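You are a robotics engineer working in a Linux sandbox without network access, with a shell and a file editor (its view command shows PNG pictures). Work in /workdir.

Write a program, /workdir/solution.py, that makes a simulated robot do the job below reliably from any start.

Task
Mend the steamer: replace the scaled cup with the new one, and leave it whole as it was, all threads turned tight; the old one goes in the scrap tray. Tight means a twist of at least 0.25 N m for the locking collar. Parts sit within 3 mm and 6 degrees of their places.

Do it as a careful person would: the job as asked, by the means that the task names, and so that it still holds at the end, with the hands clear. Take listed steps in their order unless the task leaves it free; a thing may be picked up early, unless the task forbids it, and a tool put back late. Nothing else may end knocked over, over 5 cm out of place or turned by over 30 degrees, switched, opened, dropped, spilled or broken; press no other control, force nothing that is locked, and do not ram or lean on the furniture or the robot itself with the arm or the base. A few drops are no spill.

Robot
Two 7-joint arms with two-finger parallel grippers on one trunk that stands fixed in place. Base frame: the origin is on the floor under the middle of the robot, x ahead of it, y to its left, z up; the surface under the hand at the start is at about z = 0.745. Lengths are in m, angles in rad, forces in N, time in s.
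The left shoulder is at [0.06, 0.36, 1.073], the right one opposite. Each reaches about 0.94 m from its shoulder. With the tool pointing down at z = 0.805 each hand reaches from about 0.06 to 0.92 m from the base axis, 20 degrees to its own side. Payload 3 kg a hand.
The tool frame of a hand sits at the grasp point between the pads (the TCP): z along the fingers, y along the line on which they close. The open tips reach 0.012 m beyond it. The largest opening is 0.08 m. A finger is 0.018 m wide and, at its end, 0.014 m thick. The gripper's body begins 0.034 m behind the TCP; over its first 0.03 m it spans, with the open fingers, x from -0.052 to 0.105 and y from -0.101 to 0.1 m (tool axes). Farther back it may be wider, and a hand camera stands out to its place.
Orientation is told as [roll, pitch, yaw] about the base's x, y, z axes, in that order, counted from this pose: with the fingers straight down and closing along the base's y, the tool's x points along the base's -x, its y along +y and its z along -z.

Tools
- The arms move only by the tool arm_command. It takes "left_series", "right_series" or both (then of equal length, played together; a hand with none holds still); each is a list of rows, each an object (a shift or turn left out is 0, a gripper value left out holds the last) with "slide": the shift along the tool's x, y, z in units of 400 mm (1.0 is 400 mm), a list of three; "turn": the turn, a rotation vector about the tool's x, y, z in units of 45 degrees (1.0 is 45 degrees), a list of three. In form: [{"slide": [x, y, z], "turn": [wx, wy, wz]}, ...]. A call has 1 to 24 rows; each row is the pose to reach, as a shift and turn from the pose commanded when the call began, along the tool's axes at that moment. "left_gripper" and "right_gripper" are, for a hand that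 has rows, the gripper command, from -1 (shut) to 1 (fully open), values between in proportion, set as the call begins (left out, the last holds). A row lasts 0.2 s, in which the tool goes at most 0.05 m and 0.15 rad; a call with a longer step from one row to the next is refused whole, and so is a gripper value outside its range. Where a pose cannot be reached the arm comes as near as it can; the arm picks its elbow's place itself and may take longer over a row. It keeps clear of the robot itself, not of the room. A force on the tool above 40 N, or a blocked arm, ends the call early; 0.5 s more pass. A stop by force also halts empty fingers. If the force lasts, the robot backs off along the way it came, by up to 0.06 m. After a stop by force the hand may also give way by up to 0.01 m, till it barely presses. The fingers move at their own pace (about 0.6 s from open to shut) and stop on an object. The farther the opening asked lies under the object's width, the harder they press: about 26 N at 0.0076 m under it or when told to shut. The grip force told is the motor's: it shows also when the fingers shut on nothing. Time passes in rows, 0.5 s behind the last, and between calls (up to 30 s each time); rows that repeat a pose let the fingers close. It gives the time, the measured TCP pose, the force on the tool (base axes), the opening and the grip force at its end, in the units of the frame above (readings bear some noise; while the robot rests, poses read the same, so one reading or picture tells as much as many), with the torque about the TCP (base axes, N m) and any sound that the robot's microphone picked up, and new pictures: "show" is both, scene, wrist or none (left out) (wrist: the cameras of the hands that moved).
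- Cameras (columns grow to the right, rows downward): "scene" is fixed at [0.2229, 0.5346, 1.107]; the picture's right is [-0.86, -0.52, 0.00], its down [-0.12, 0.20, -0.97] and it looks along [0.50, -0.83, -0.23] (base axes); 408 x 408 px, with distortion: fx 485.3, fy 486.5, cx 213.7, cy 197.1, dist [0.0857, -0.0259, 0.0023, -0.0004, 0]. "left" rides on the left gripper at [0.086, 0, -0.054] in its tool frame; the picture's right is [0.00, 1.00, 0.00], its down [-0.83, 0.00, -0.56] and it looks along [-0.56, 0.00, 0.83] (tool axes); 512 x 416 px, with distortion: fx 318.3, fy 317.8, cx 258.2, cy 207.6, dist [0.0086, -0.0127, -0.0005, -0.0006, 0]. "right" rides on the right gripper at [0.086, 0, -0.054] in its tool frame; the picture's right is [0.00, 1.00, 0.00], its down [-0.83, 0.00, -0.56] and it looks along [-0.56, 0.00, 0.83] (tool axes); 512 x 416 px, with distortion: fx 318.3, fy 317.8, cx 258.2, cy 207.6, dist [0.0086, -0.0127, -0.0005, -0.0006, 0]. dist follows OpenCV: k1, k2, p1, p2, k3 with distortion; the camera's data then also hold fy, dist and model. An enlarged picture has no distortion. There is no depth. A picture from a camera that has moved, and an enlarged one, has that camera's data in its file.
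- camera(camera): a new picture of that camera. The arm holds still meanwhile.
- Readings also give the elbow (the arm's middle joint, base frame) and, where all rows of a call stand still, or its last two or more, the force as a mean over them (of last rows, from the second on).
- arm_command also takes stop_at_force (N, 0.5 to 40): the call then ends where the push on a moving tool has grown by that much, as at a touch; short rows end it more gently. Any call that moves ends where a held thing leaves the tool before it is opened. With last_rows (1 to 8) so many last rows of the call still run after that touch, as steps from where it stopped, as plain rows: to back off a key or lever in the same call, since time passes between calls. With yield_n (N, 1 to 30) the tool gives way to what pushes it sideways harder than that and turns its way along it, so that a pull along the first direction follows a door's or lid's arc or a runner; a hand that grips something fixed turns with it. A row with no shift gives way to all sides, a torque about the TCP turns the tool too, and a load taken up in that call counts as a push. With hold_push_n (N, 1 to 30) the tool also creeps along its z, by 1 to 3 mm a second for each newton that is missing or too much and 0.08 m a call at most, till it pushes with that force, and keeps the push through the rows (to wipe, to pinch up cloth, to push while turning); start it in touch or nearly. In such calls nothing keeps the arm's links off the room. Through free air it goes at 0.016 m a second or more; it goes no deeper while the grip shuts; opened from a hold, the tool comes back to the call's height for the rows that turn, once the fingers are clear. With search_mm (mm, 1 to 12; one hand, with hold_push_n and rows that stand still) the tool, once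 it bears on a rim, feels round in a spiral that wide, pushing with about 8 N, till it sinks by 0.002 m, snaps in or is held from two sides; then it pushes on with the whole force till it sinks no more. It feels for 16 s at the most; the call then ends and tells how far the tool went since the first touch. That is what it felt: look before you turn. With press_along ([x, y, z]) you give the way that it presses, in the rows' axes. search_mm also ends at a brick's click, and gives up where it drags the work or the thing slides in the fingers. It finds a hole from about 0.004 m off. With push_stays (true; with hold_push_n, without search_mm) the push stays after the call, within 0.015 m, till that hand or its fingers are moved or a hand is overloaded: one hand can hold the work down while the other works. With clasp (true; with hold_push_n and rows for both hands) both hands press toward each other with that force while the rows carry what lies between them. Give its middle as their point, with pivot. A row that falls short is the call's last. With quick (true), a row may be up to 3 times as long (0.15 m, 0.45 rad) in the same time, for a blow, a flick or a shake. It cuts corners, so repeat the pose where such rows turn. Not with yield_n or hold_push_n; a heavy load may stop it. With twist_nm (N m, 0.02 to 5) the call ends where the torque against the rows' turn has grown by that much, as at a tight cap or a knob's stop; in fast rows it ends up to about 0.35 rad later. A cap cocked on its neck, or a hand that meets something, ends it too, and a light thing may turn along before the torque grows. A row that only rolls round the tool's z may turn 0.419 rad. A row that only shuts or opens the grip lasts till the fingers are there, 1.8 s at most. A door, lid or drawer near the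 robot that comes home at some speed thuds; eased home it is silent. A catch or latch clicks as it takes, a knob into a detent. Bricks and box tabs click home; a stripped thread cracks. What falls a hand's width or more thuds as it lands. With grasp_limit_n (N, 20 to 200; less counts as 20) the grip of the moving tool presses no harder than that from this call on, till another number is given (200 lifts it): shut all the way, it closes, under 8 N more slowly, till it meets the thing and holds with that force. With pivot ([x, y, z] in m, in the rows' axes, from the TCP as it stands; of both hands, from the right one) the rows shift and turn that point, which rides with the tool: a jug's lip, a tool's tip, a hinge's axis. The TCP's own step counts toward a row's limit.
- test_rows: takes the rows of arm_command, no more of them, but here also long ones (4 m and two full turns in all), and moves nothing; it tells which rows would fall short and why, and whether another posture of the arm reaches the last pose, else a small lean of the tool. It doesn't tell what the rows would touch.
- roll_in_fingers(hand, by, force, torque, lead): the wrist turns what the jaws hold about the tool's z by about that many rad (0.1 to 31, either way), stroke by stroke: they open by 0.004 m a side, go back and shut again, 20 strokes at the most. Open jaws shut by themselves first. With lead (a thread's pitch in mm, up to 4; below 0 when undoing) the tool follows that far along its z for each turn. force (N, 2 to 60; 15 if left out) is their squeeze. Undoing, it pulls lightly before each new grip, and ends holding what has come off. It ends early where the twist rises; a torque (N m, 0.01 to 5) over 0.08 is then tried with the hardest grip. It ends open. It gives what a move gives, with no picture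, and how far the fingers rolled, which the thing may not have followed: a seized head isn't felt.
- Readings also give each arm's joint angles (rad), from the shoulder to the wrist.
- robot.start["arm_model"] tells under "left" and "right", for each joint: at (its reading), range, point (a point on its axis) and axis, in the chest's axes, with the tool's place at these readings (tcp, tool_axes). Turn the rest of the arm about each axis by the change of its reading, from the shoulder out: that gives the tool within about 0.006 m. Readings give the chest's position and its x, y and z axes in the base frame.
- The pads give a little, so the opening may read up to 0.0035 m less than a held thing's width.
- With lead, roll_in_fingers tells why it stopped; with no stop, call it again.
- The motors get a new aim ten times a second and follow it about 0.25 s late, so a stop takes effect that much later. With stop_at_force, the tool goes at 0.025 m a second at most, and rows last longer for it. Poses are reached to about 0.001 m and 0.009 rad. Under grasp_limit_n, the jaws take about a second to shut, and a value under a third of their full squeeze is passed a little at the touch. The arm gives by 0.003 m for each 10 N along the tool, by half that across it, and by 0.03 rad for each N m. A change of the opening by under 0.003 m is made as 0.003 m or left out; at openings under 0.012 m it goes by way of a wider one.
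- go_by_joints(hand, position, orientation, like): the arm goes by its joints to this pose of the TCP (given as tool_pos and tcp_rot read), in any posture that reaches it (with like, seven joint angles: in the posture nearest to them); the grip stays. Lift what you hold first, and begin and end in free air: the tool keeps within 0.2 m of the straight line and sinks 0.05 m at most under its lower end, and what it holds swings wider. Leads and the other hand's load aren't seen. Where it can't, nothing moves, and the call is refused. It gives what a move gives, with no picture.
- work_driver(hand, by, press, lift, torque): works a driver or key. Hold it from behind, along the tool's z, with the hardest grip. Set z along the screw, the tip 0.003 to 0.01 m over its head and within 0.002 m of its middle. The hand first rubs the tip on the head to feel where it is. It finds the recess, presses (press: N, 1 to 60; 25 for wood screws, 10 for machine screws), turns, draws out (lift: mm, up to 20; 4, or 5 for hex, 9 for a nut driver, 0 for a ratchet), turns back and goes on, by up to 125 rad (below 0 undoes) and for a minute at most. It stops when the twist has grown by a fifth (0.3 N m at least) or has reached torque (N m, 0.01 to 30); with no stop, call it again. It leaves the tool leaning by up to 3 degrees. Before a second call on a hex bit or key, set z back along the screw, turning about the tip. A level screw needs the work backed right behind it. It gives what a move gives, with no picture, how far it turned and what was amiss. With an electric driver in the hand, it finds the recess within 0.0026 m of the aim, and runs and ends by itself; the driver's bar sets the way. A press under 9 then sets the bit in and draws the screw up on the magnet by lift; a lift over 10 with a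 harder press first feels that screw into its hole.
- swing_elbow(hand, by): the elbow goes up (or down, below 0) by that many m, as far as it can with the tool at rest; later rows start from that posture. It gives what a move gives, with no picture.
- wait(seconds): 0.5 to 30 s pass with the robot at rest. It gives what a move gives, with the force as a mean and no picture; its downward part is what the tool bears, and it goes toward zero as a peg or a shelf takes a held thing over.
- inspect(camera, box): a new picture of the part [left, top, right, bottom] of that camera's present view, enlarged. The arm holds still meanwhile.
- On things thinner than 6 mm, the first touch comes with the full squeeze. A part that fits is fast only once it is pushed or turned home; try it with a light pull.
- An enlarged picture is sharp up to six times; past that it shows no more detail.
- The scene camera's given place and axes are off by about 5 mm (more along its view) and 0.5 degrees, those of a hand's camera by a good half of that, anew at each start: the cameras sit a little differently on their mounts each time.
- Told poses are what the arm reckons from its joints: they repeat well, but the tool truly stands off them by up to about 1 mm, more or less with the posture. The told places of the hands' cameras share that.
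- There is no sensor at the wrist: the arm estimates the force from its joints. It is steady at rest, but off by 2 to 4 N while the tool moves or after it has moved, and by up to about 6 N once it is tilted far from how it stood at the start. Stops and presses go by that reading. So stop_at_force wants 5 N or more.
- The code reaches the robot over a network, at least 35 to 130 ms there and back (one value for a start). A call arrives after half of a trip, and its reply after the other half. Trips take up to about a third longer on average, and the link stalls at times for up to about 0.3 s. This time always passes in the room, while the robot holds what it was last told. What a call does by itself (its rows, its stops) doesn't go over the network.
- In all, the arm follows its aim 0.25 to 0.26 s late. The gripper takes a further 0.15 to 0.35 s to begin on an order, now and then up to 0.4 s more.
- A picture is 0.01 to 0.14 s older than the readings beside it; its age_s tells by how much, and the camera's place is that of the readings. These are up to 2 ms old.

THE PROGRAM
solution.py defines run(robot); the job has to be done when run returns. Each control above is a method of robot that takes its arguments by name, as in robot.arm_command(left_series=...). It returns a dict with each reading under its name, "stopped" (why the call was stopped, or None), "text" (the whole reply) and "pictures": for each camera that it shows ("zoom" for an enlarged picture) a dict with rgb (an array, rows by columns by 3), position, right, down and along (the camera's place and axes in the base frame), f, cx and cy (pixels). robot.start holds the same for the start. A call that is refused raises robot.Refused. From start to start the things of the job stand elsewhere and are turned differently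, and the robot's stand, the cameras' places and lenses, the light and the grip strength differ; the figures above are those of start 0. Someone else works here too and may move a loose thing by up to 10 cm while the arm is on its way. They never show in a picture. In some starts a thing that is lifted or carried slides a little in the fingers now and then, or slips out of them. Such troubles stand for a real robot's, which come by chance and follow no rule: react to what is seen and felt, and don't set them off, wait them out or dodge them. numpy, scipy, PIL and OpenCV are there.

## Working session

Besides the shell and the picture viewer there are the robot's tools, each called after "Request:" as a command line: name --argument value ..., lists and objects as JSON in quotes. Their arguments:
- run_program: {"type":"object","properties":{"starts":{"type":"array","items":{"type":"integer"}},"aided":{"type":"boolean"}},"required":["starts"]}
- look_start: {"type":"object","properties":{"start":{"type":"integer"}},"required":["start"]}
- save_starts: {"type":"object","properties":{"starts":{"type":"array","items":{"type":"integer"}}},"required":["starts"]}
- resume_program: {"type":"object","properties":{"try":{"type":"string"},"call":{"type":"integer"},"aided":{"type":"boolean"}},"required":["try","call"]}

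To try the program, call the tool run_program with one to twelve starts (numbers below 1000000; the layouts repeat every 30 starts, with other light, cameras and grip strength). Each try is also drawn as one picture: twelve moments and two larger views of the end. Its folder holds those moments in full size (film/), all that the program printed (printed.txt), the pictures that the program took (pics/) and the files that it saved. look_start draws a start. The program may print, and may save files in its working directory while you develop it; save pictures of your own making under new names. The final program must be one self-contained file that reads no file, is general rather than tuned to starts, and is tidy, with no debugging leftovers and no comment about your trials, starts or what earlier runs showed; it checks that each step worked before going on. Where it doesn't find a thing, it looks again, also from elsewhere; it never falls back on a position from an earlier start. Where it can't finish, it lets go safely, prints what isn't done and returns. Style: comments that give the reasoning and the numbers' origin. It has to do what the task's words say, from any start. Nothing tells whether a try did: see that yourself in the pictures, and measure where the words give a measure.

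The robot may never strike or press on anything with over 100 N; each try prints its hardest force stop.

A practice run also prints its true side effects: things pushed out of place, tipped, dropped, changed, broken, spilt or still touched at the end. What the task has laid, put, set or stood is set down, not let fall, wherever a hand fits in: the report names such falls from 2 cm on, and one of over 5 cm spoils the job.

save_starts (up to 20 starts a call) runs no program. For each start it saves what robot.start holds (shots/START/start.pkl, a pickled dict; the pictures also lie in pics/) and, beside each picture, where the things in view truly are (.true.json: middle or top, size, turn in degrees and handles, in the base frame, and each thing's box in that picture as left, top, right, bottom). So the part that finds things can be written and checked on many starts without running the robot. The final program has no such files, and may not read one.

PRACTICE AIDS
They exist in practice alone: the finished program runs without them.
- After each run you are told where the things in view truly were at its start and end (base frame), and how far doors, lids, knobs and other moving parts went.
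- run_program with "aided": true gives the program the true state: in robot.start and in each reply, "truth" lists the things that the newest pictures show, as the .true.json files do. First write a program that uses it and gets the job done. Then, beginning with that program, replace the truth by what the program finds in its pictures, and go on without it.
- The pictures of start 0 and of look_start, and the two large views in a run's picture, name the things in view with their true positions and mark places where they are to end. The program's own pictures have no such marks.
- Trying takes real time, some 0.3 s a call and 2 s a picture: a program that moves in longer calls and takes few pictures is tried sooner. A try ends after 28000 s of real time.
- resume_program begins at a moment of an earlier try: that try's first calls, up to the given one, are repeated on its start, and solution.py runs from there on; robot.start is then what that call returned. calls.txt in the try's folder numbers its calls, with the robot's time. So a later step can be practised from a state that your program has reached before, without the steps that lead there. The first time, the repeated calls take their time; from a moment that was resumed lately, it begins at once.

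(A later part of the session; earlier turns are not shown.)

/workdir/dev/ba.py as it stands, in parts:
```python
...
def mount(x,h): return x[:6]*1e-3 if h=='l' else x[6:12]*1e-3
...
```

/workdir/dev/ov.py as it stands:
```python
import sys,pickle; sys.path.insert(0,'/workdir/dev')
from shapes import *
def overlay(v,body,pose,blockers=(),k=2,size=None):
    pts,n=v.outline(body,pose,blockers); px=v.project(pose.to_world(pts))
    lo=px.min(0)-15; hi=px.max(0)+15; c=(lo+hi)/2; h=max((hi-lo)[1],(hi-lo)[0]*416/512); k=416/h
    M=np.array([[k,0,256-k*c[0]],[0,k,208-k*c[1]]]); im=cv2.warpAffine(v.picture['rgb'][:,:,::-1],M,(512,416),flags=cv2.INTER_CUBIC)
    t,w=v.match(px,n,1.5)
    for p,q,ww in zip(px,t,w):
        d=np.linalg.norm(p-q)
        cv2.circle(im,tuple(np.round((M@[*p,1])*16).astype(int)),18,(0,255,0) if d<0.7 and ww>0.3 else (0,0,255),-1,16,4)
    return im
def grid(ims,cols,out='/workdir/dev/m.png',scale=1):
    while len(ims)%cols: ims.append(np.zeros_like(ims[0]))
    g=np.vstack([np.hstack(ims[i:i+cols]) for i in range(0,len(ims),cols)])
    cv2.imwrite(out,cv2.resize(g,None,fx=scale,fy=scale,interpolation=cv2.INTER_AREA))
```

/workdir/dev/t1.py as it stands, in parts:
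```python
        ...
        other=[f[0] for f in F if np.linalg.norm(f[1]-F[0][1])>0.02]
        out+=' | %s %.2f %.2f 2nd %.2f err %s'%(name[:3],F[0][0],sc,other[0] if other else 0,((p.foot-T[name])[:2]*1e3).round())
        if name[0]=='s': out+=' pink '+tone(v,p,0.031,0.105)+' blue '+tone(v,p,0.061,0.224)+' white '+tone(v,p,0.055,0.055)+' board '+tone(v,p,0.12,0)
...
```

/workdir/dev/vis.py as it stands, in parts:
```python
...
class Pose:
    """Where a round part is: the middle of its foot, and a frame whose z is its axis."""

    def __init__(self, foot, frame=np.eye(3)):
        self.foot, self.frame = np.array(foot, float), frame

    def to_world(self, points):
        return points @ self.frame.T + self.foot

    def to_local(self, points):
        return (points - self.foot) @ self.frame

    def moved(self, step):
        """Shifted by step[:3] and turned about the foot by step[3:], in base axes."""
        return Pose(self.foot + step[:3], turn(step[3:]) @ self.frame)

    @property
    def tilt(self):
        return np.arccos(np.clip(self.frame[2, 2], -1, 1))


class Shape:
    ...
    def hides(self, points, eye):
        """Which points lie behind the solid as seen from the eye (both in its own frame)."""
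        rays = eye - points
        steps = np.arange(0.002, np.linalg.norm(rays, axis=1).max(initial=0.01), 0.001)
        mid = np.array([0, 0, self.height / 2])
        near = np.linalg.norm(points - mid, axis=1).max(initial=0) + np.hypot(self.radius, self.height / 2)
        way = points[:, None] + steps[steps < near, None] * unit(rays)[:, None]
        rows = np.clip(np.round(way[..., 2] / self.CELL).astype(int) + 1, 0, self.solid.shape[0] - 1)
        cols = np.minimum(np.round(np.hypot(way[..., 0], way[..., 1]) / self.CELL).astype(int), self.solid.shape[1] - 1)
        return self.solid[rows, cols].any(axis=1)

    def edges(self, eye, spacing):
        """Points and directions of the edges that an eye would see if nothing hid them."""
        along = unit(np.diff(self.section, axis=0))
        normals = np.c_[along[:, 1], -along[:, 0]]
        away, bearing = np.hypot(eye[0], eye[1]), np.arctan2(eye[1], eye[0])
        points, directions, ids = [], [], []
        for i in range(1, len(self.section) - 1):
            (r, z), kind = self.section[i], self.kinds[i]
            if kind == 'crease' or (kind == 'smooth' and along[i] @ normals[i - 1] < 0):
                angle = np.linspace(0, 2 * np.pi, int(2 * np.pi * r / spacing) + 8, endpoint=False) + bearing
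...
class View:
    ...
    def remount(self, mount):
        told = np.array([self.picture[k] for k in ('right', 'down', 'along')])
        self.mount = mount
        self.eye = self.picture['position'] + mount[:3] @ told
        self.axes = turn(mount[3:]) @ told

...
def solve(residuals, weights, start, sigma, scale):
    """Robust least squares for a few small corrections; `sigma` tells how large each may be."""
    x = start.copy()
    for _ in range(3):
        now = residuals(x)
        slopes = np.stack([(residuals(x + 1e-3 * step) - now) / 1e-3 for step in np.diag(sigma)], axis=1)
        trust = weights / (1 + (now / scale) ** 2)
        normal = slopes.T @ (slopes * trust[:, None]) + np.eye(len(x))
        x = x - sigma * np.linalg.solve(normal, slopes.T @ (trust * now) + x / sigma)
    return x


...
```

```bash
cd /workdir/dev; sed -i "s/((p.foot-T\[name\])/((p.foot-T.get(name,T['face hood']))/; s/; print(out,/; print(out,/" t1.py; python3 t1.py | sed 's/  */ /g'
```

```text
0 | ste 0.69 0.70 2nd 0.24 err [-2. -5.] pink 25/22/ 32 blue 51/14/-157 white 59/18/ 96 board 29/ 8/ 106 | new 0.61 0.67 2nd 0.26 err [-1. -4.] 1.2s
1 | ste 0.84 0.84 2nd 0.40 err [-2. -5.] pink 42/31/ 25 blue 62/16/-148 white 76/17/ 94 board 33/ 6/ 103 | new 0.71 0.59 2nd 0.32 err [ 1. -6.] 1.0s
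2 | ste 0.74 0.74 2nd 0.33 err [-2. -1.] pink 29/24/ 28 blue 56/15/-147 white 67/16/ 97 board 33/ 7/ 109 | new 0.68 0.64 2nd 0.39 err [-3. -1.] 1.0s
3 | ste 0.31 0.23 2nd 0.27 err [236. 190.] pink 11/10/ 88 blue 36/ 9/ 116 white 48/34/ 82 board 50/36/ 83 | new 0.41 0.36 2nd 0.31 err [183. 21.] 0.2s
4 | ste 0.84 0.83 2nd 0.53 err [-0. -2.] pink 27/24/ 31 blue 53/12/-152 white 63/19/ 86 board 36/ 9/ 90 | new 0.77 0.72 2nd 0.36 err [ 0. -1.] 0.9s
5 | ste 0.63 0.63 2nd 0.41 err [-2. 2.] pink 34/27/ 29 blue 56/14/-150 white 71/18/ 92 board 35/ 8/ 103 | new 0.65 0.60 2nd 0.35 err [-3. 4.] 1.1s
6 | ste 0.67 0.67 2nd 0.35 err [-6. 4.] pink 31/26/ 28 blue 15/ 4/ 101 white 66/16/ 92 board 31/ 7/ 102 | new 0.66 0.60 2nd 0.41 err [-7. 2.] 0.8s
7 | ste 0.77 0.80 2nd 0.26 err [-1. -4.] pink 32/26/ 30 blue 56/14/-154 white 68/19/ 92 board 34/ 8/ 100 | new 0.71 0.71 2nd 0.49 err [-2. -3.] 0.6s
8 | ste 0.74 0.77 2nd 0.24 err [7. 1.] pink 32/26/ 25 blue 54/15/-143 white 67/16/ 92 board 34/ 6/ 105 | new 0.63 0.65 2nd 0.46 err [5. 1.] 0.8s
9 | ste 0.80 0.81 2nd 0.56 err [ 3. -1.] pink 27/22/ 29 blue 53/13/-143 white 61/16/ 98 board 35/ 7/ 109 | new 0.70 0.70 2nd 0.39 err [1. 0.] 0.8s
10 | ste 0.81 0.81 2nd 0.41 err [ 1. -0.] pink 32/24/ 26 blue 63/18/-141 white 75/16/ 104 board 38/ 7/ 120 | new 0.72 0.72 2nd 0.46 err [ 1. -1.] 0.9s
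11 | ste 0.85 0.90 2nd 0.44 err [ 2. -0.] pink 32/25/ 29 blue 27/ 5/ 154 white 60/17/ 97 board 25/ 7/ 107 | new 0.68 0.64 2nd 0.50 err [-1. 1.] 0.6s
12 | ste 0.89 0.89 2nd 0.50 err [-6. -1.] pink 38/29/ 27 blue 41/ 9/-157 white 74/18/ 99 board 36/ 8/ 110 | new 0.71 0.74 2nd 0.38 err [-6. -1.] 0.8s
13 | ste 0.68 0.69 2nd 0.28 err [-4. 5.] pink 30/25/ 28 blue 43/ 6/ 148 white 69/17/ 90 board 36/ 7/ 100 | new 0.68 0.72 2nd 0.45 err [-4. 3.] 0.8s
14 | ste 0.81 0.83 2nd 0.40 err [-1. 1.] pink 33/23/ 28 blue 56/18/-142 white 70/15/ 111 board 39/ 7/ 127 | new 0.71 0.75 2nd 0.40 err [-1. 1.] 1.0s
15 | ste 0.77 0.82 2nd 0.38 err [-8. -2.] pink 31/22/ 24 blue 35/ 8/-146 white 60/13/ 113 board 32/ 7/ 132 | new 0.75 0.77 2nd 0.33 err [-8. -2.] 0.8s
16 | ste 0.88 0.87 2nd 0.43 err [-0. 3.] pink 25/21/ 29 blue 29/ 5/-156 white 59/15/ 97 board 33/ 7/ 106 | new 0.68 0.71 2nd 0.40 err [1. 2.] 0.8s
17 | ste 0.74 0.78 2nd 0.31 err [-1. -3.] pink 26/23/ 29 blue 53/14/-151 white 66/18/ 96 board 32/ 7/ 107 | new 0.68 0.72 2nd 0.50 err [-2. -4.] 0.9s
18 | ste 0.85 0.86 2nd 0.43 err [ 1. -1.] pink 23/20/ 29 blue 33/ 7/-159 white 48/14/ 97 board 23/ 6/ 106 | new 0.67 0.70 2nd 0.45 err [ 1. -0.] 0.8s
19 | ste 0.83 0.85 2nd 0.31 err [-1. -1.] pink 34/27/ 26 blue 59/15/-143 white 70/18/ 89 board 33/ 7/ 95 | new 0.72 0.71 2nd 0.51 err [-2. -1.] 1.0s
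20 | ste 0.79 0.82 2nd 0.35 err [ 1. -1.] pink 28/22/ 31 blue 54/15/-148 white 62/16/ 99 board 35/ 7/ 111 | new 0.73 0.74 2nd 0.32 err [-0. -1.] 1.0s
21 | ste 0.81 0.82 2nd 0.27 err [-3. 1.] pink 28/25/ 31 blue 52/13/-150 white 65/18/ 90 board 33/ 8/ 97 | new 0.63 0.65 2nd 0.40 err [-4. 1.] 1.0s
22 | ste 0.75 0.79 2nd 0.52 err [ 0. -3.] pink 28/26/ 32 blue 52/12/-162 white 60/18/ 93 board 36/ 9/ 100 | new 0.69 0.67 2nd 0.38 err [ 1. -3.] 1.0s
23 | ste 0.67 0.66 2nd 0.29 err [-0. -0.] pink 34/27/ 28 blue 16/ 5/ 95 white 71/19/ 94 board 34/ 8/ 102 | new 0.66 0.71 2nd 0.37 err [-2. 0.] 1.1s
24 | ste 0.79 0.80 2nd 0.25 err [ 4. -2.] pink 41/32/ 32 blue 61/16/-166 white 79/24/ 94 board 41/11/ 103 | new 0.60 0.63 2nd 0.46 err [ 1. -3.] 0.9s
25 | ste 0.86 0.86 2nd 0.34 err [-4. -1.] pink 38/31/ 31 blue 76/17/-146 white 87/22/ 88 board 52/11/ 89 | new 0.77 0.74 2nd 0.44 err [-4. -1.] 1.1s
26 | ste 0.78 0.81 2nd 0.35 err [4. 2.] pink 39/30/ 30 blue 65/17/-158 white 75/20/ 99 board 38/ 9/ 111 | new 0.77 0.71 2nd 0.39 err [2. 1.] 1.1s
27 | ste 0.68 0.70 2nd 0.25 err [6. 2.] pink 41/31/ 29 blue 68/13/-163 white 84/21/ 93 board 44/10/ 103 | new 0.72 0.70 2nd 0.50 err [4. 2.] 1.0s
28 | ste 0.76 0.74 2nd 0.36 err [-1. 0.] pink 38/30/ 31 blue 19/ 7/ 85 white 81/22/ 89 board 42/10/ 97 | new 0.73 0.74 2nd 0.39 err [-2. 1.] 1.2s
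29 | ste 0.80 0.79 2nd 0.28 err [-3. -2.] pink 26/25/ 35 blue 51/14/-175 white 64/22/ 92 board 31/11/ 100 | new 0.65 0.62 2nd 0.45 err [-5. -1.] 1.0s
```

```bash
mkdir -p /workdir/src; cd /workdir/src; cat > a_head.py <<'EOF'
"""Mend the steamer: take off hood, collar and basket, swap the cup, and build it up again.

Every part is round, so each is described by its section. The hand cameras match the outline
of that section to the edges in a picture, which gives a part's place to a few tenths of a
millimetre once a camera's error on its mount has been measured. The fits need that: the cup
has only 0.5 mm of play in the base.
"""
import cv2
import numpy as np
from scipy.spatial.transform import Rotation

UP = np.array([0.0, 0.0, 1.0])
TABLE = 0.745           # given with the task
BOARD = TABLE + 0.0085  # the work board is a plate of that thickness
TRAY_FLOOR = BOARD + 0.004
TRAY_RIM = BOARD + 0.022


class Stuck(Exception):
    """A step cannot be finished."""


class Mishap(Exception):
    """A step went wrong in a way that a fresh look and a new try may put right."""


def turn(vector):
    """Rotation matrix (or a stack of them) of a rotation vector."""
    return Rotation.from_rotvec(vector).as_matrix()


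def turn_of(matrix):
    return Rotation.from_matrix(matrix).as_rotvec()


def unit(vector):
    return vector / np.linalg.norm(vector, axis=-1, keepdims=True)


def apart(a, b):
    """Distance as seen from above."""
    return np.linalg.norm((np.asarray(a)[..., :2] - np.asarray(b)[..., :2]), axis=-1)


def lattice(*axes):
    return np.stack(np.meshgrid(*axes, indexing='ij'), axis=-1).reshape(-1, len(axes))


EOF
cat > b_shapes.py <<'EOF'
# ---------------------------------------------------------------------------------- the parts

class Pose:
    """Where a round part is: the middle of its foot, and a frame whose z is its axis."""

    def __init__(self, foot, frame=np.eye(3)):
        self.foot, self.frame = np.array(foot, float), frame

    def to_world(self, points):
        return points @ self.frame.T + self.foot

    def to_local(self, points):
        return (points - self.foot) @ self.frame

    def moved(self, step):
        """Shifted by step[:3] and turned about the foot by step[3:], in base axes."""
        return Pose(self.foot + step[:3], turn(step[3:]) @ self.frame)

    def raised(self, height):
        return Pose(self.to_world(height * UP), self.frame)

    @property
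    def axis(self):
        return self.frame[:, 2]

    @property
    def tilt(self):
        return np.arccos(np.clip(self.axis[2], -1, 1))


# What a corner of a section shows in a picture: an edge only where it is the silhouette,
# an edge from wherever it is seen, or nothing to rely on.
SOFT, SHARP, NONE = range(3)


class Shape:
    """A solid of revolution, from the corners (radius mm, height mm, kind) of its section."""

    CELL = 0.00025

    def __init__(self, *corners):
        self.section = np.array([corner[:2] for corner in corners]) / 1000
        self.kinds = [corner[2] for corner in corners]
        self.radius, self.height = self.section.max(axis=0)
        solid = np.zeros((int(self.height / self.CELL) + 4, int(self.radius / self.CELL) + 4), np.uint8)
        cv2.fillPoly(solid, [np.round(self.section / self.CELL).astype(np.int32) + [0, 1]], 1)
        # A cell smaller all round, so that a ray which only grazes the surface is not hidden.
        self.solid = cv2.erode(solid, np.ones((3, 3), np.uint8)) > 0
        self.skin = np.vstack([np.linspace(a, b, int(np.linalg.norm(b - a) / 0.005) + 1, endpoint=False)
                               for a, b in zip(self.section, self.section[1:])])

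    def distance(self, points):
        """From points (in its own frame) to its surface."""
        flat = np.c_[np.hypot(points[:, 0], points[:, 1]), points[:, 2]]
        return np.linalg.norm(flat[:, None] - self.skin, axis=2).min(axis=1)

    def surface(self):
        """Points spread over it, for keeping it clear of other things."""
        r, z, angle = *self.skin[::2].T[:, :, None], np.linspace(0, 2 * np.pi, 12, endpoint=False)
        return np.stack([r * np.cos(angle), r * np.sin(angle), z + 0 * angle], axis=-1).reshape(-1, 3)

    def hides(self, points, eye):
        """Which points lie behind the solid as seen from the eye (both in its own frame)."""
        rays = unit(eye - points)
        middle, size = self.height / 2 * UP, np.hypot(self.radius, self.height / 2)
        nearest = ((middle - points) * rays).sum(axis=1)
        passes = np.linalg.norm(points + nearest[:, None] * rays - middle, axis=1) < size
        steps = np.maximum(nearest[passes, None] + np.arange(-size, size, 0.001), 0.002)
        way = points[passes, None] + steps[..., None] * rays[passes, None]
        rows = np.round(way[..., 2] / self.CELL).astype(int) + 1
        cols = np.round(np.hypot(way[..., 0], way[..., 1]) / self.CELL).astype(int)
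        passes[passes] = self.solid[np.clip(rows, 0, self.solid.shape[0] - 1),
                                    np.minimum(cols, self.solid.shape[1] - 1)].any(axis=1)
        return passes

    def edges(self, eye, spacing):
        """Points and directions of the edges that an eye would see if nothing hid them."""
        along = unit(np.diff(self.section, axis=0))
        normals = np.c_[along[:, 1], -along[:, 0]]
        away, bearing = max(np.hypot(eye[0], eye[1]), 1e-6), np.arctan2(eye[1], eye[0])
        points, directions = [], []
        for i in range(1, len(self.section) - 1):
            (r, z), kind = self.section[i], self.kinds[i]
            if kind == SHARP or (kind == SOFT and along[i] @ normals[i - 1] < 0):
                # The corner's circle is a silhouette where just one of its two faces is seen.
                angle = np.linspace(0, 2 * np.pi, int(2 * np.pi * r / spacing) + 8, endpoint=False)
                sight = np.c_[away * np.cos(angle) - r, np.full(len(angle), eye[2] - z)]
                before, after = sight @ normals[i - 1] > 0, sight @ normals[i] > 0
                angle = angle[before | after if kind == SHARP else before != after] + bearing
                points.append(np.c_[r * np.cos(angle), r * np.sin(angle), np.full(len(angle), z)])
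                directions.append(np.c_[-np.sin(angle), np.cos(angle), np.zeros(len(angle))])
            if NONE not in self.kinds[i:i + 2] and normals[i, 0] > 0.1:
                # An outer face has two straight silhouettes, where the sight is tangent to it.
                cosine = (r - normals[i, 1] / normals[i, 0] * (eye[2] - z)) / away
                side = self.section[i + 1] - self.section[i]
                count = int(np.linalg.norm(side) / spacing + 0.7)
                if abs(cosine) < 1 and count:
                    line = self.section[i] + np.outer((np.arange(count) + 0.5) / count, side)
                    for angle in bearing + np.arccos(cosine) * np.array([1, -1]):
                        plane = np.array([[np.cos(angle), np.sin(angle), 0], UP])
                        points.append(line @ plane)
                        directions.append(np.tile(along[i] @ plane, (count, 1)))
        return np.vstack(points), np.vstack(directions)


# The sections were measured from pictures taken all round each part.
BASE = Shape((0, 0, NONE), (60, 0, NONE), (60, 4, NONE), (64.2, 4.5, SOFT), (64, 11.5, NONE),
             (63.7, 12.6, SHARP), (63.4, 22, SOFT), (62.6, 32, SOFT), (62.1, 38, SOFT), (58.6, 48, SOFT),
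             (51.8, 61, SOFT), (48.2, 68.5, SOFT), (46, 71.7, SOFT), (34, 74.5, NONE), (32.5, 75, NONE),
             (32.3, 85.3, SOFT), (28, 85, NONE), (26.4, 83.8, SHARP), (26.5, 45, NONE), (0, 45, NONE))
CUP = Shape((0, 0, NONE), (25.8, 0, SOFT), (26, 53.9, SHARP), (23, 53.9, SHARP), (23, 3, NONE), (0, 3, NONE))
BASKET = Shape((0, 0, NONE), (21.5, 0, SOFT), (22, 16, SOFT), (26.2, 16.4, SOFT), (26, 28, NONE),
               (25, 28.1, NONE), (24.8, 31.3, SHARP), (4, 31.5, NONE), (4, 37, NONE), (6.9, 37.3, SOFT),
               (6.5, 49, SOFT), (0, 49, NONE))  # with the vent lid on it
COLLAR = Shape((0, 0, NONE), (37.4, 0, SOFT), (37.6, 14, SOFT), (30.8, 21.5, SOFT), (30.6, 43.3, SOFT),
               (27.4, 43.6, SOFT), (27.6, 60, SOFT), (23.2, 61.2, SOFT), (22.7, 73, SOFT), (18.8, 73, SHARP),
               (19, 30, NONE), (0, 30, NONE))
HOOD = Shape((0, 0, NONE), (26, 0, SOFT), (26, 18, SOFT), (59.5, 84.5, SOFT), (62.2, 84.6, SOFT),
             (62.9, 87.5, SOFT), (61.5, 89.5, SOFT), (60, 89.4, SOFT), (58.9, 88.4, SOFT), (58.4, 86.9, SOFT),
             (58, 85, NONE), (24, 19, NONE), (0, 19, NONE))
HOOD_SLOPE = np.arctan2(59.5 - 26, 84.5 - 18)  # of its wall, from the vertical


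class Part:
    """A part that gets carried. Heights are those of its foot above the base's foot."""

    def __init__(self, name, shape, seat, entry, grip_height, width, grip_radius=0.0):
        self.name, self.shape = name, shape
        self.seat = seat                # where it sits when it is put on
        self.entry = entry              # where it first meets what it goes on or into
        self.grip_height = grip_height  # of the TCP above its foot
        self.grip_radius = grip_radius  # of the TCP from its axis
        self.width = width              # between the pads
        self.pose = None                # while it is off the steamer and in no hand


EOF
cat > c_vision.py <<'EOF'
# ------------------------------------------------------------------------------------- seeing

# A body is a list of (shape, height of its foot) on one axis. Blockers are (shape, pose).

class View:
    """A picture with its camera's geometry; `mount` is the camera's shift and turn on its mount."""

    def __init__(self, picture, mount):
        self.picture = picture
        self.remount(mount)
        smooth = cv2.GaussianBlur(picture['rgb'].astype(np.float32) / 255, (0, 0), 0.9)
        self.lab = cv2.cvtColor(smooth, cv2.COLOR_RGB2Lab)
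        self.dx = cv2.Sobel(self.lab, cv2.CV_32F, 1, 0, scale=1 / 8)
        self.dy = cv2.Sobel(self.lab, cv2.CV_32F, 0, 1, scale=1 / 8)
        # The edges' direction as a doubled angle. Any slope well over the sensor's noise (1.5
        # Lab units a pixel) counts in full, so light and contrast hardly matter.
        slope = self.dx + 1j * self.dy
        self.grain = (slope ** 2).sum(axis=2) / ((abs(slope) ** 2).sum(axis=2) + 1.5 ** 2)

    def remount(self, mount):
        told = np.array([self.picture[key] for key in ('right', 'down', 'along')])
        self.eye = self.picture['position'] + mount[:3] @ told
        self.axes = turn(mount[3:]) @ told

    def project(self, points):
        p = self.picture
        k1, k2, p1, p2, _ = p['dist']
        local = (points - self.eye) @ self.axes.T
        depth = np.maximum(local[..., 2], 1e-3)
        x, y = local[..., 0] / depth, local[..., 1] / depth
        r2 = np.minimum(x * x + y * y, 2.0)  # far outside the picture the lens model folds back
        gain = 1 + k1 * r2 + k2 * r2 * r2 + 2 * (p1 * y + p2 * x)
        return np.stack([p['cx'] + p['f'] * (x * gain + p2 * r2), p['cy'] + p['fy'] * (y * gain + p1 * r2)], axis=-1)

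    def inside(self, pixels, margin=4):
        return ((pixels >= margin) & (pixels < np.array(self.grain.shape[::-1]) - 1 - margin)).all(axis=-1)

    @staticmethod
    def sample(image, pixels):
        return cv2.remap(image, pixels.astype(np.float32), None, cv2.INTER_CUBIC)

    def outline(self, body, pose, blockers=(), gap=4):
        """A body's visible edge points (in its own frame, `gap` px apart) and their normals in the picture."""
        eye = pose.to_local(self.eye)
        spacing = gap * np.linalg.norm(eye) / self.picture['f']
        edges = [shape.edges(eye - height * UP, spacing) for shape, height in body]
        points = np.vstack([edge[0] + height * UP for edge, (_, height) in zip(edges, body)])
        directions = np.vstack([edge[1] for edge in edges])
        world = pose.to_world(points)
        pixels = self.project(world)
        seen = self.inside(pixels)
        for shape, where in [(shape, pose.raised(height)) for shape, height in body] + list(blockers):
            seen[seen] = ~shape.hides(where.to_local(world[seen]), where.to_local(self.eye))
        tangents = self.project(pose.to_world(points + 1e-4 * directions)) - pixels
        return points[seen], unit(tangents[seen, ::-1] * [1, -1] + 1e-12)

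    def agreement(self, pixels, normals):
        """How well the picture's edges run along an outline: 0 by chance, 1 at best."""
        rows, cols = self.grain.shape
        u, v = np.round(np.moveaxis(pixels, -1, 0)).astype(int)
        grain = self.grain[np.clip(v, 0, rows - 1), np.clip(u, 0, cols - 1)] * self.inside(pixels, 0)
        return (grain * (normals[..., 0] - 1j * normals[..., 1]) ** 2).real.mean(axis=-1)

    def match(self, pixels, normals, reach):
        """The picture's edge across each outline point, within about `reach` px, and its weight."""
        offsets = np.arange(-2 * reach, 2 * reach + 0.1, 0.25)
        lines = pixels[:, None] + offsets[:, None] * normals[:, None]
        strength = np.linalg.norm(self.sample(self.dx, lines) * normals[:, 0, None, None]
                                  + self.sample(self.dy, lines) * normals[:, 1, None, None], axis=2)
        left, mid, right, offsets = strength[:, :-2], strength[:, 1:-1], strength[:, 2:], offsets[1:-1]
        merit = mid * (mid >= left) * (mid > right) * np.exp(-0.5 * (offsets / reach) ** 2)
        best = np.arange(len(pixels)), merit.argmax(axis=1)
        left, mid, right = left[best], mid[best], right[best]
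        peak = offsets[best[1]] + 0.125 * np.clip((right - left) / np.maximum(2 * mid - left - right, 1e-6), -1, 1)
        return pixels + peak[:, None] * normals, (merit[best] > 0) * mid ** 2 / (mid ** 2 + 3.0 ** 2)


FIXED = 1e-6  # the spread of a number that a fit is not to change
STANDING = np.array([0.005, 0.005, 0.001, FIXED, FIXED, FIXED])
FREE = np.array([0.005, 0.005, 0.005, 0.05, 0.05, 0.05])
FEW = 25      # fewer outline points than this prove nothing


def solve(residuals, weights, start, sigma, scale):
    """Robust least squares for a few small corrections; `sigma` tells how large each may be."""
    x = start.copy()
    for _ in range(3):
        now = residuals(x)
        slopes = np.stack([(residuals(x + 1e-3 * step) - now) / 1e-3 for step in np.diag(sigma)], axis=1)
        trust = weights / (1 + (now / scale) ** 2)
        normal = slopes.T @ (slopes * trust[:, None]) + np.eye(len(x))
        x = x - sigma * np.linalg.solve(normal, slopes.T @ (trust * now) + x / sigma)
    return x


def fit(view, body, pose, sigma, blockers=()):
    """Settle a nearly right pose on the picture's edges. Gives (agreement, pose)."""
    step = np.zeros(6)
    for reach in (2.5, 1.5, 1.0):
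        points, normals = view.outline(body, pose.moved(step), blockers)
        if len(points) < FEW:
            return 0.0, pose

        def pixels(x):
            return view.project(pose.moved(x).to_world(points))

        targets, weights = view.match(pixels(step), normals, reach)
        step = solve(lambda x: ((pixels(x) - targets) * normals).sum(axis=1), weights, step, sigma, 0.4 * reach)
    return view.agreement(pixels(step), normals), pose.moved(step)


def slide(view, body, pose, span, blockers=()):
    """The best place for a body within `span` of a pose, at the same height. Gives (agreement, pose)."""
    points, normals = view.outline(body, pose, blockers, gap=8)
    if len(points) < FEW:
        return 0.0, pose
    # An edge is some 4 px wide in `grain`, so steps of 1.5 px cannot jump over it.
    count = int(span * view.picture['f'] / np.linalg.norm(pose.foot - view.eye) / 1.5) + 1
    steps = np.linspace(-span, span, 2 * count + 1)
    shifts = lattice(steps, steps, [0.0])
    scores = view.agreement(view.project(pose.to_world(points) + shifts[:, None]), normals)
    return scores.max(), Pose(pose.foot + shifts[scores.argmax()], pose.frame)


def scan(view, body, around, span, blockers=()):
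    """Places within `span` of a pose where a body may be, the likeliest first."""
    # The outline changes with the place, so it is drawn anew for each tile of 40 mm.
    steps = 0.04 * np.arange(-round(span / 0.04), round(span / 0.04) + 1)
    tiles = [Pose(around.foot + shift, around.frame) for shift in lattice(steps, steps, [0.0])]
    found = [slide(view, body, tile, 0.02, blockers) for tile in tiles if view.inside(view.project(tile.foot))]
    return sorted(found, key=lambda hit: -hit[0])


def calibrate(views, body, poses, mount):
    """A camera's error on its mount, from views of one body that stood still.

    `poses` are the places that each view alone gives. They differ because the error turns
    with the hand, and only the true mount makes them agree. Gives (worst agreement, mount, pose).
    """
    start = Pose(np.mean([pose.foot for pose in poses], axis=0) * [1, 1, 0] + BOARD * UP)
    sigma = np.array([0.004] * 3 + [0.007] * 3 + [0.01, 0.01, 0.0007])  # from the task's figures
    x = np.r_[mount, np.zeros(3)]
    for view in views:
        view.remount(mount)
    for reach in (2.0, 2.0, 1.5, 1.0):
        outlines = [view.outline(body, pose) for view, pose in zip(views, poses)]
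        matches = [view.match(view.project(pose.to_world(points)), normals, reach)
                   for view, pose, (points, normals) in zip(views, poses, outlines)]

        def residuals(x):
            errors = []
            for view, (points, normals), (targets, _) in zip(views, outlines, matches):
                view.remount(x[:6])
                errors.append(((view.project(start.to_world(points) + x[6:]) - targets) * normals).sum(axis=1))
            return np.concatenate(errors)

        weights = np.concatenate([weight for _, weight in matches])
        for scale in (10.0, 2.0, 0.4 * reach):
            x = solve(residuals, weights, x, sigma, scale)
        residuals(x)
        poses = [Pose(start.foot + x[6:])] * len(views)
    worst = min(view.agreement(view.project(poses[0].to_world(points)), normals)
                for view, (points, normals) in zip(views, outlines))
    return worst, x[:6], poses[0]


def find_tray(view, around):
    """The middle of the red tray (110 x 130 mm), or None if it is not all in the picture."""
    cell = 0.002
    steps = np.arange(-0.45, 0.45, cell)
    pixels = view.project(lattice(around[0] + steps, around[1] + steps, [TRAY_RIM])).reshape(len(steps), -1, 2)
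    _, a, b = np.moveaxis(view.sample(view.lab, pixels), 2, 0)
    # In Lab the tray is a strong red at about 40 degrees; the wood lies at 70 to 85 and the
    # collar, which is also far too small, at 30 and under.
    red = (a > 20) & (b > 0.5 * a) & (b < 1.3 * a)
    red = cv2.morphologyEx(red.astype(np.uint8), cv2.MORPH_OPEN, np.ones((2, 2), np.uint8))
    for contour in sorted(cv2.findContours(red, cv2.RETR_EXTERNAL, cv2.CHAIN_APPROX_SIMPLE)[0],
                          key=cv2.contourArea, reverse=True)[:3]:
        (col, row), size, _ = cv2.minAreaRect(contour)
        short, long = np.sort(size) * cell
        if 0.098 < short < 0.14 and 0.118 < long < 0.16:
            return np.array([around[0] + steps[0] + row * cell, around[1] + steps[0] + col * cell, TRAY_FLOOR])
    return None


EOF
cat > d_arm.py <<'EOF'
# ------------------------------------------------------------------------------------- moving

DOWN = np.diag([-1.0, 1.0, -1.0])          # the tool's axes with the fingers straight down
CAMERA = np.array([0.086, 0.0, -0.054])    # in the tool's frame
OPEN = 0.08
EASY_REACH = 0.70   # shoulder to wrist; the two links add up to 0.719 m
NEAR_REACH = 0.30   # nearer than that the elbow has to swing out to the side


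def facing(heading, lean=0.0, spin=0.0):
    """Tool axes: the fingers lean toward `heading`, and the hand is spun about them."""
    return turn(heading * UP) @ turn([0, -lean, 0]) @ turn(spin * UP) @ DOWN


def row(shift=np.zeros(3), spin=np.zeros(3)):
    """A row of arm_command, from metres and radians."""
    return {'slide': (np.asarray(shift) / 0.4).tolist(), 'turn': (np.asarray(spin) / (np.pi / 4)).tolist()}


class Arm:
    """One arm, its camera and what it holds."""

    def __init__(self, robot, side):
        self.robot, self.side = robot, side
        self.outward = 1 if side == 'left' else -1
        self.shoulder = np.array([0.06, 0.36 * self.outward, 1.073])
        self.reply = robot.start
        self.mount, self.calibrated = np.zeros(6), False
        self.load = None   # the part in the fingers
        self.hold = None   # and its pose in the tool's frame

    def read(self, name):
        return np.array(self.reply[f'{self.side}_{name}'], float)

    @property
    def place(self):
        return self.read('tool_pos')

    @property
    def frame(self):
        return Rotation.from_euler('xyz', self.read('tcp_rot')).as_matrix() @ DOWN

    @property
    def width(self):
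        return float(self.read('grip_width'))

    def heard(self, sound):
        return any(line.startswith('heard') and sound in line for line in self.reply['text'].split('\n'))

    def heading(self, point):
        return np.arctan2(*(point - self.shoulder)[1::-1])

    def stretch(self, place, frame):
        """From the shoulder to the wrist, which lies 0.21 m behind the TCP and 0.088 m off its axis."""
        arm = place - 0.21 * frame[:, 2] - self.shoulder
        along = arm @ frame[:, 2]
        return np.hypot(along, np.linalg.norm(arm - along * frame[:, 2]) - 0.088)

    def load_pose(self, place=None, frame=None):
        tool = Pose(self.place, self.frame) if place is None else Pose(place, frame)
        return Pose(tool.to_world(self.hold.foot), tool.frame @ self.hold.frame)

    def note_load(self, pose):
        self.hold = Pose((pose.foot - self.place) @ self.frame, self.frame.T @ pose.frame)

    def points(self):
        """Points over the fingers, the gripper's body and the load, in the tool's frame."""
        half = self.width / 2 if self.load else 0.036
        fingers = [[x, side * (half + y), z] for x in (-0.009, 0.009) for side in (-1, 1)
                   for y, z in ((0, 0.012), (0.014, 0.012), (0.018, -0.005), (0.026, -0.02))]
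        bar = lattice([-0.035, 0, 0.035], np.linspace(-0.1, 0.1, 9), [-0.034, -0.064])
        camera = lattice([-0.052, 0.06, 0.083, 0.105], [-0.03, 0, 0.03], [-0.034, -0.064])
        load = self.hold.to_world(self.load.shape.surface()) if self.load else np.zeros((0, 3))
        return np.vstack([fingers, bar, camera, load])

    def play(self, rows, opening=None, **options):
        """Run rows; tells whether the call was stopped. Notices a load that has got away."""
        options[f'{self.side}_series'] = rows
        if opening is not None:
            options[f'{self.side}_gripper'] = 2 * opening / OPEN - 1
        self.reply = self.robot.arm_command(**options)
        if self.load and not self.grips(self.load):
            part, self.load = self.load, None
            part.pose = self.load_pose()
            raise Mishap(f'the {part.name} slipped out of the fingers')
        return bool(self.reply['stopped'])

    def grips(self, part):
        """The pads give by up to 3.5 mm, and a stepped part may sit on a narrower step."""
        return max(part.width - 0.012, 0.001) < self.width < part.width + 0.008

    def set_fingers(self, opening):
        self.play([row()], opening)

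    def move(self, place, frame=None, pace=0.04, **options):
        """In a straight line from the measured pose, `pace` m a row; tells whether it was stopped."""
        frame = self.frame if frame is None else frame
        while True:
            shift, spin = (place - self.place) @ self.frame, turn_of(self.frame.T @ frame)
            count = int(max(np.linalg.norm(shift) / pace, np.linalg.norm(spin) / 0.13)) + 1
            shares = np.minimum(np.arange(1, min(count + 1, 24) + 1) / count, 1)  # the last row settles
            stopped = self.play([row(share * shift, share * spin) for share in shares], **options)
            if stopped or count < 24:
                return stopped

    def go(self, place, frame=None, pace=0.04, within=0.003):
        """A move through free air, which has to arrive."""
        frame = self.frame if frame is None else frame
        for _ in range(3):
            if self.move(place, frame, pace):
                raise Mishap(f'the {self.side} arm was stopped: {self.reply["stopped"]}')
            miss = np.linalg.norm(place - self.place)
            if miss < within:
                return
        if miss > 0.005:
            raise Mishap(f'the {self.side} arm cannot get to {place.round(2)}')

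    def roll(self, angle, pace, **options):
        """Turn about the tool's axis; over 0 is anticlockwise seen from above. Gives (stopped, angle)."""
        before = self.frame
        count = int(np.ceil(abs(angle) / pace))
        stopped = self.play([row(spin=-angle * UP * (i + 1) / count) for i in range(count)], **options)
        turned = turn_of(self.frame @ before.T)[2]
        return stopped, turned + 2 * np.pi * round((angle / 2 - turned) / (2 * np.pi))

    def press(self, force, rows=6):
        """Bear straight down with that force."""
        self.play([row()] * rows, hold_push_n=force, press_along=(-UP @ self.frame).tolist())

    def tuck_elbow(self):
        """Bring the elbow back over the arm if it has wandered outward, where there may be a wall."""
        across = np.cross(UP, unit((self.place - self.shoulder) * [1, 1, 0])) * self.outward
        if (self.read('elbow') - self.shoulder) @ across > 0.06:
            self.reply = self.robot.swing_elbow(hand=self.side, by=0.1)

    def look(self):
        return View(self.robot.camera(camera=self.side)['pictures'][self.side], self.mount)


EOF
```

```text
(no output)
```

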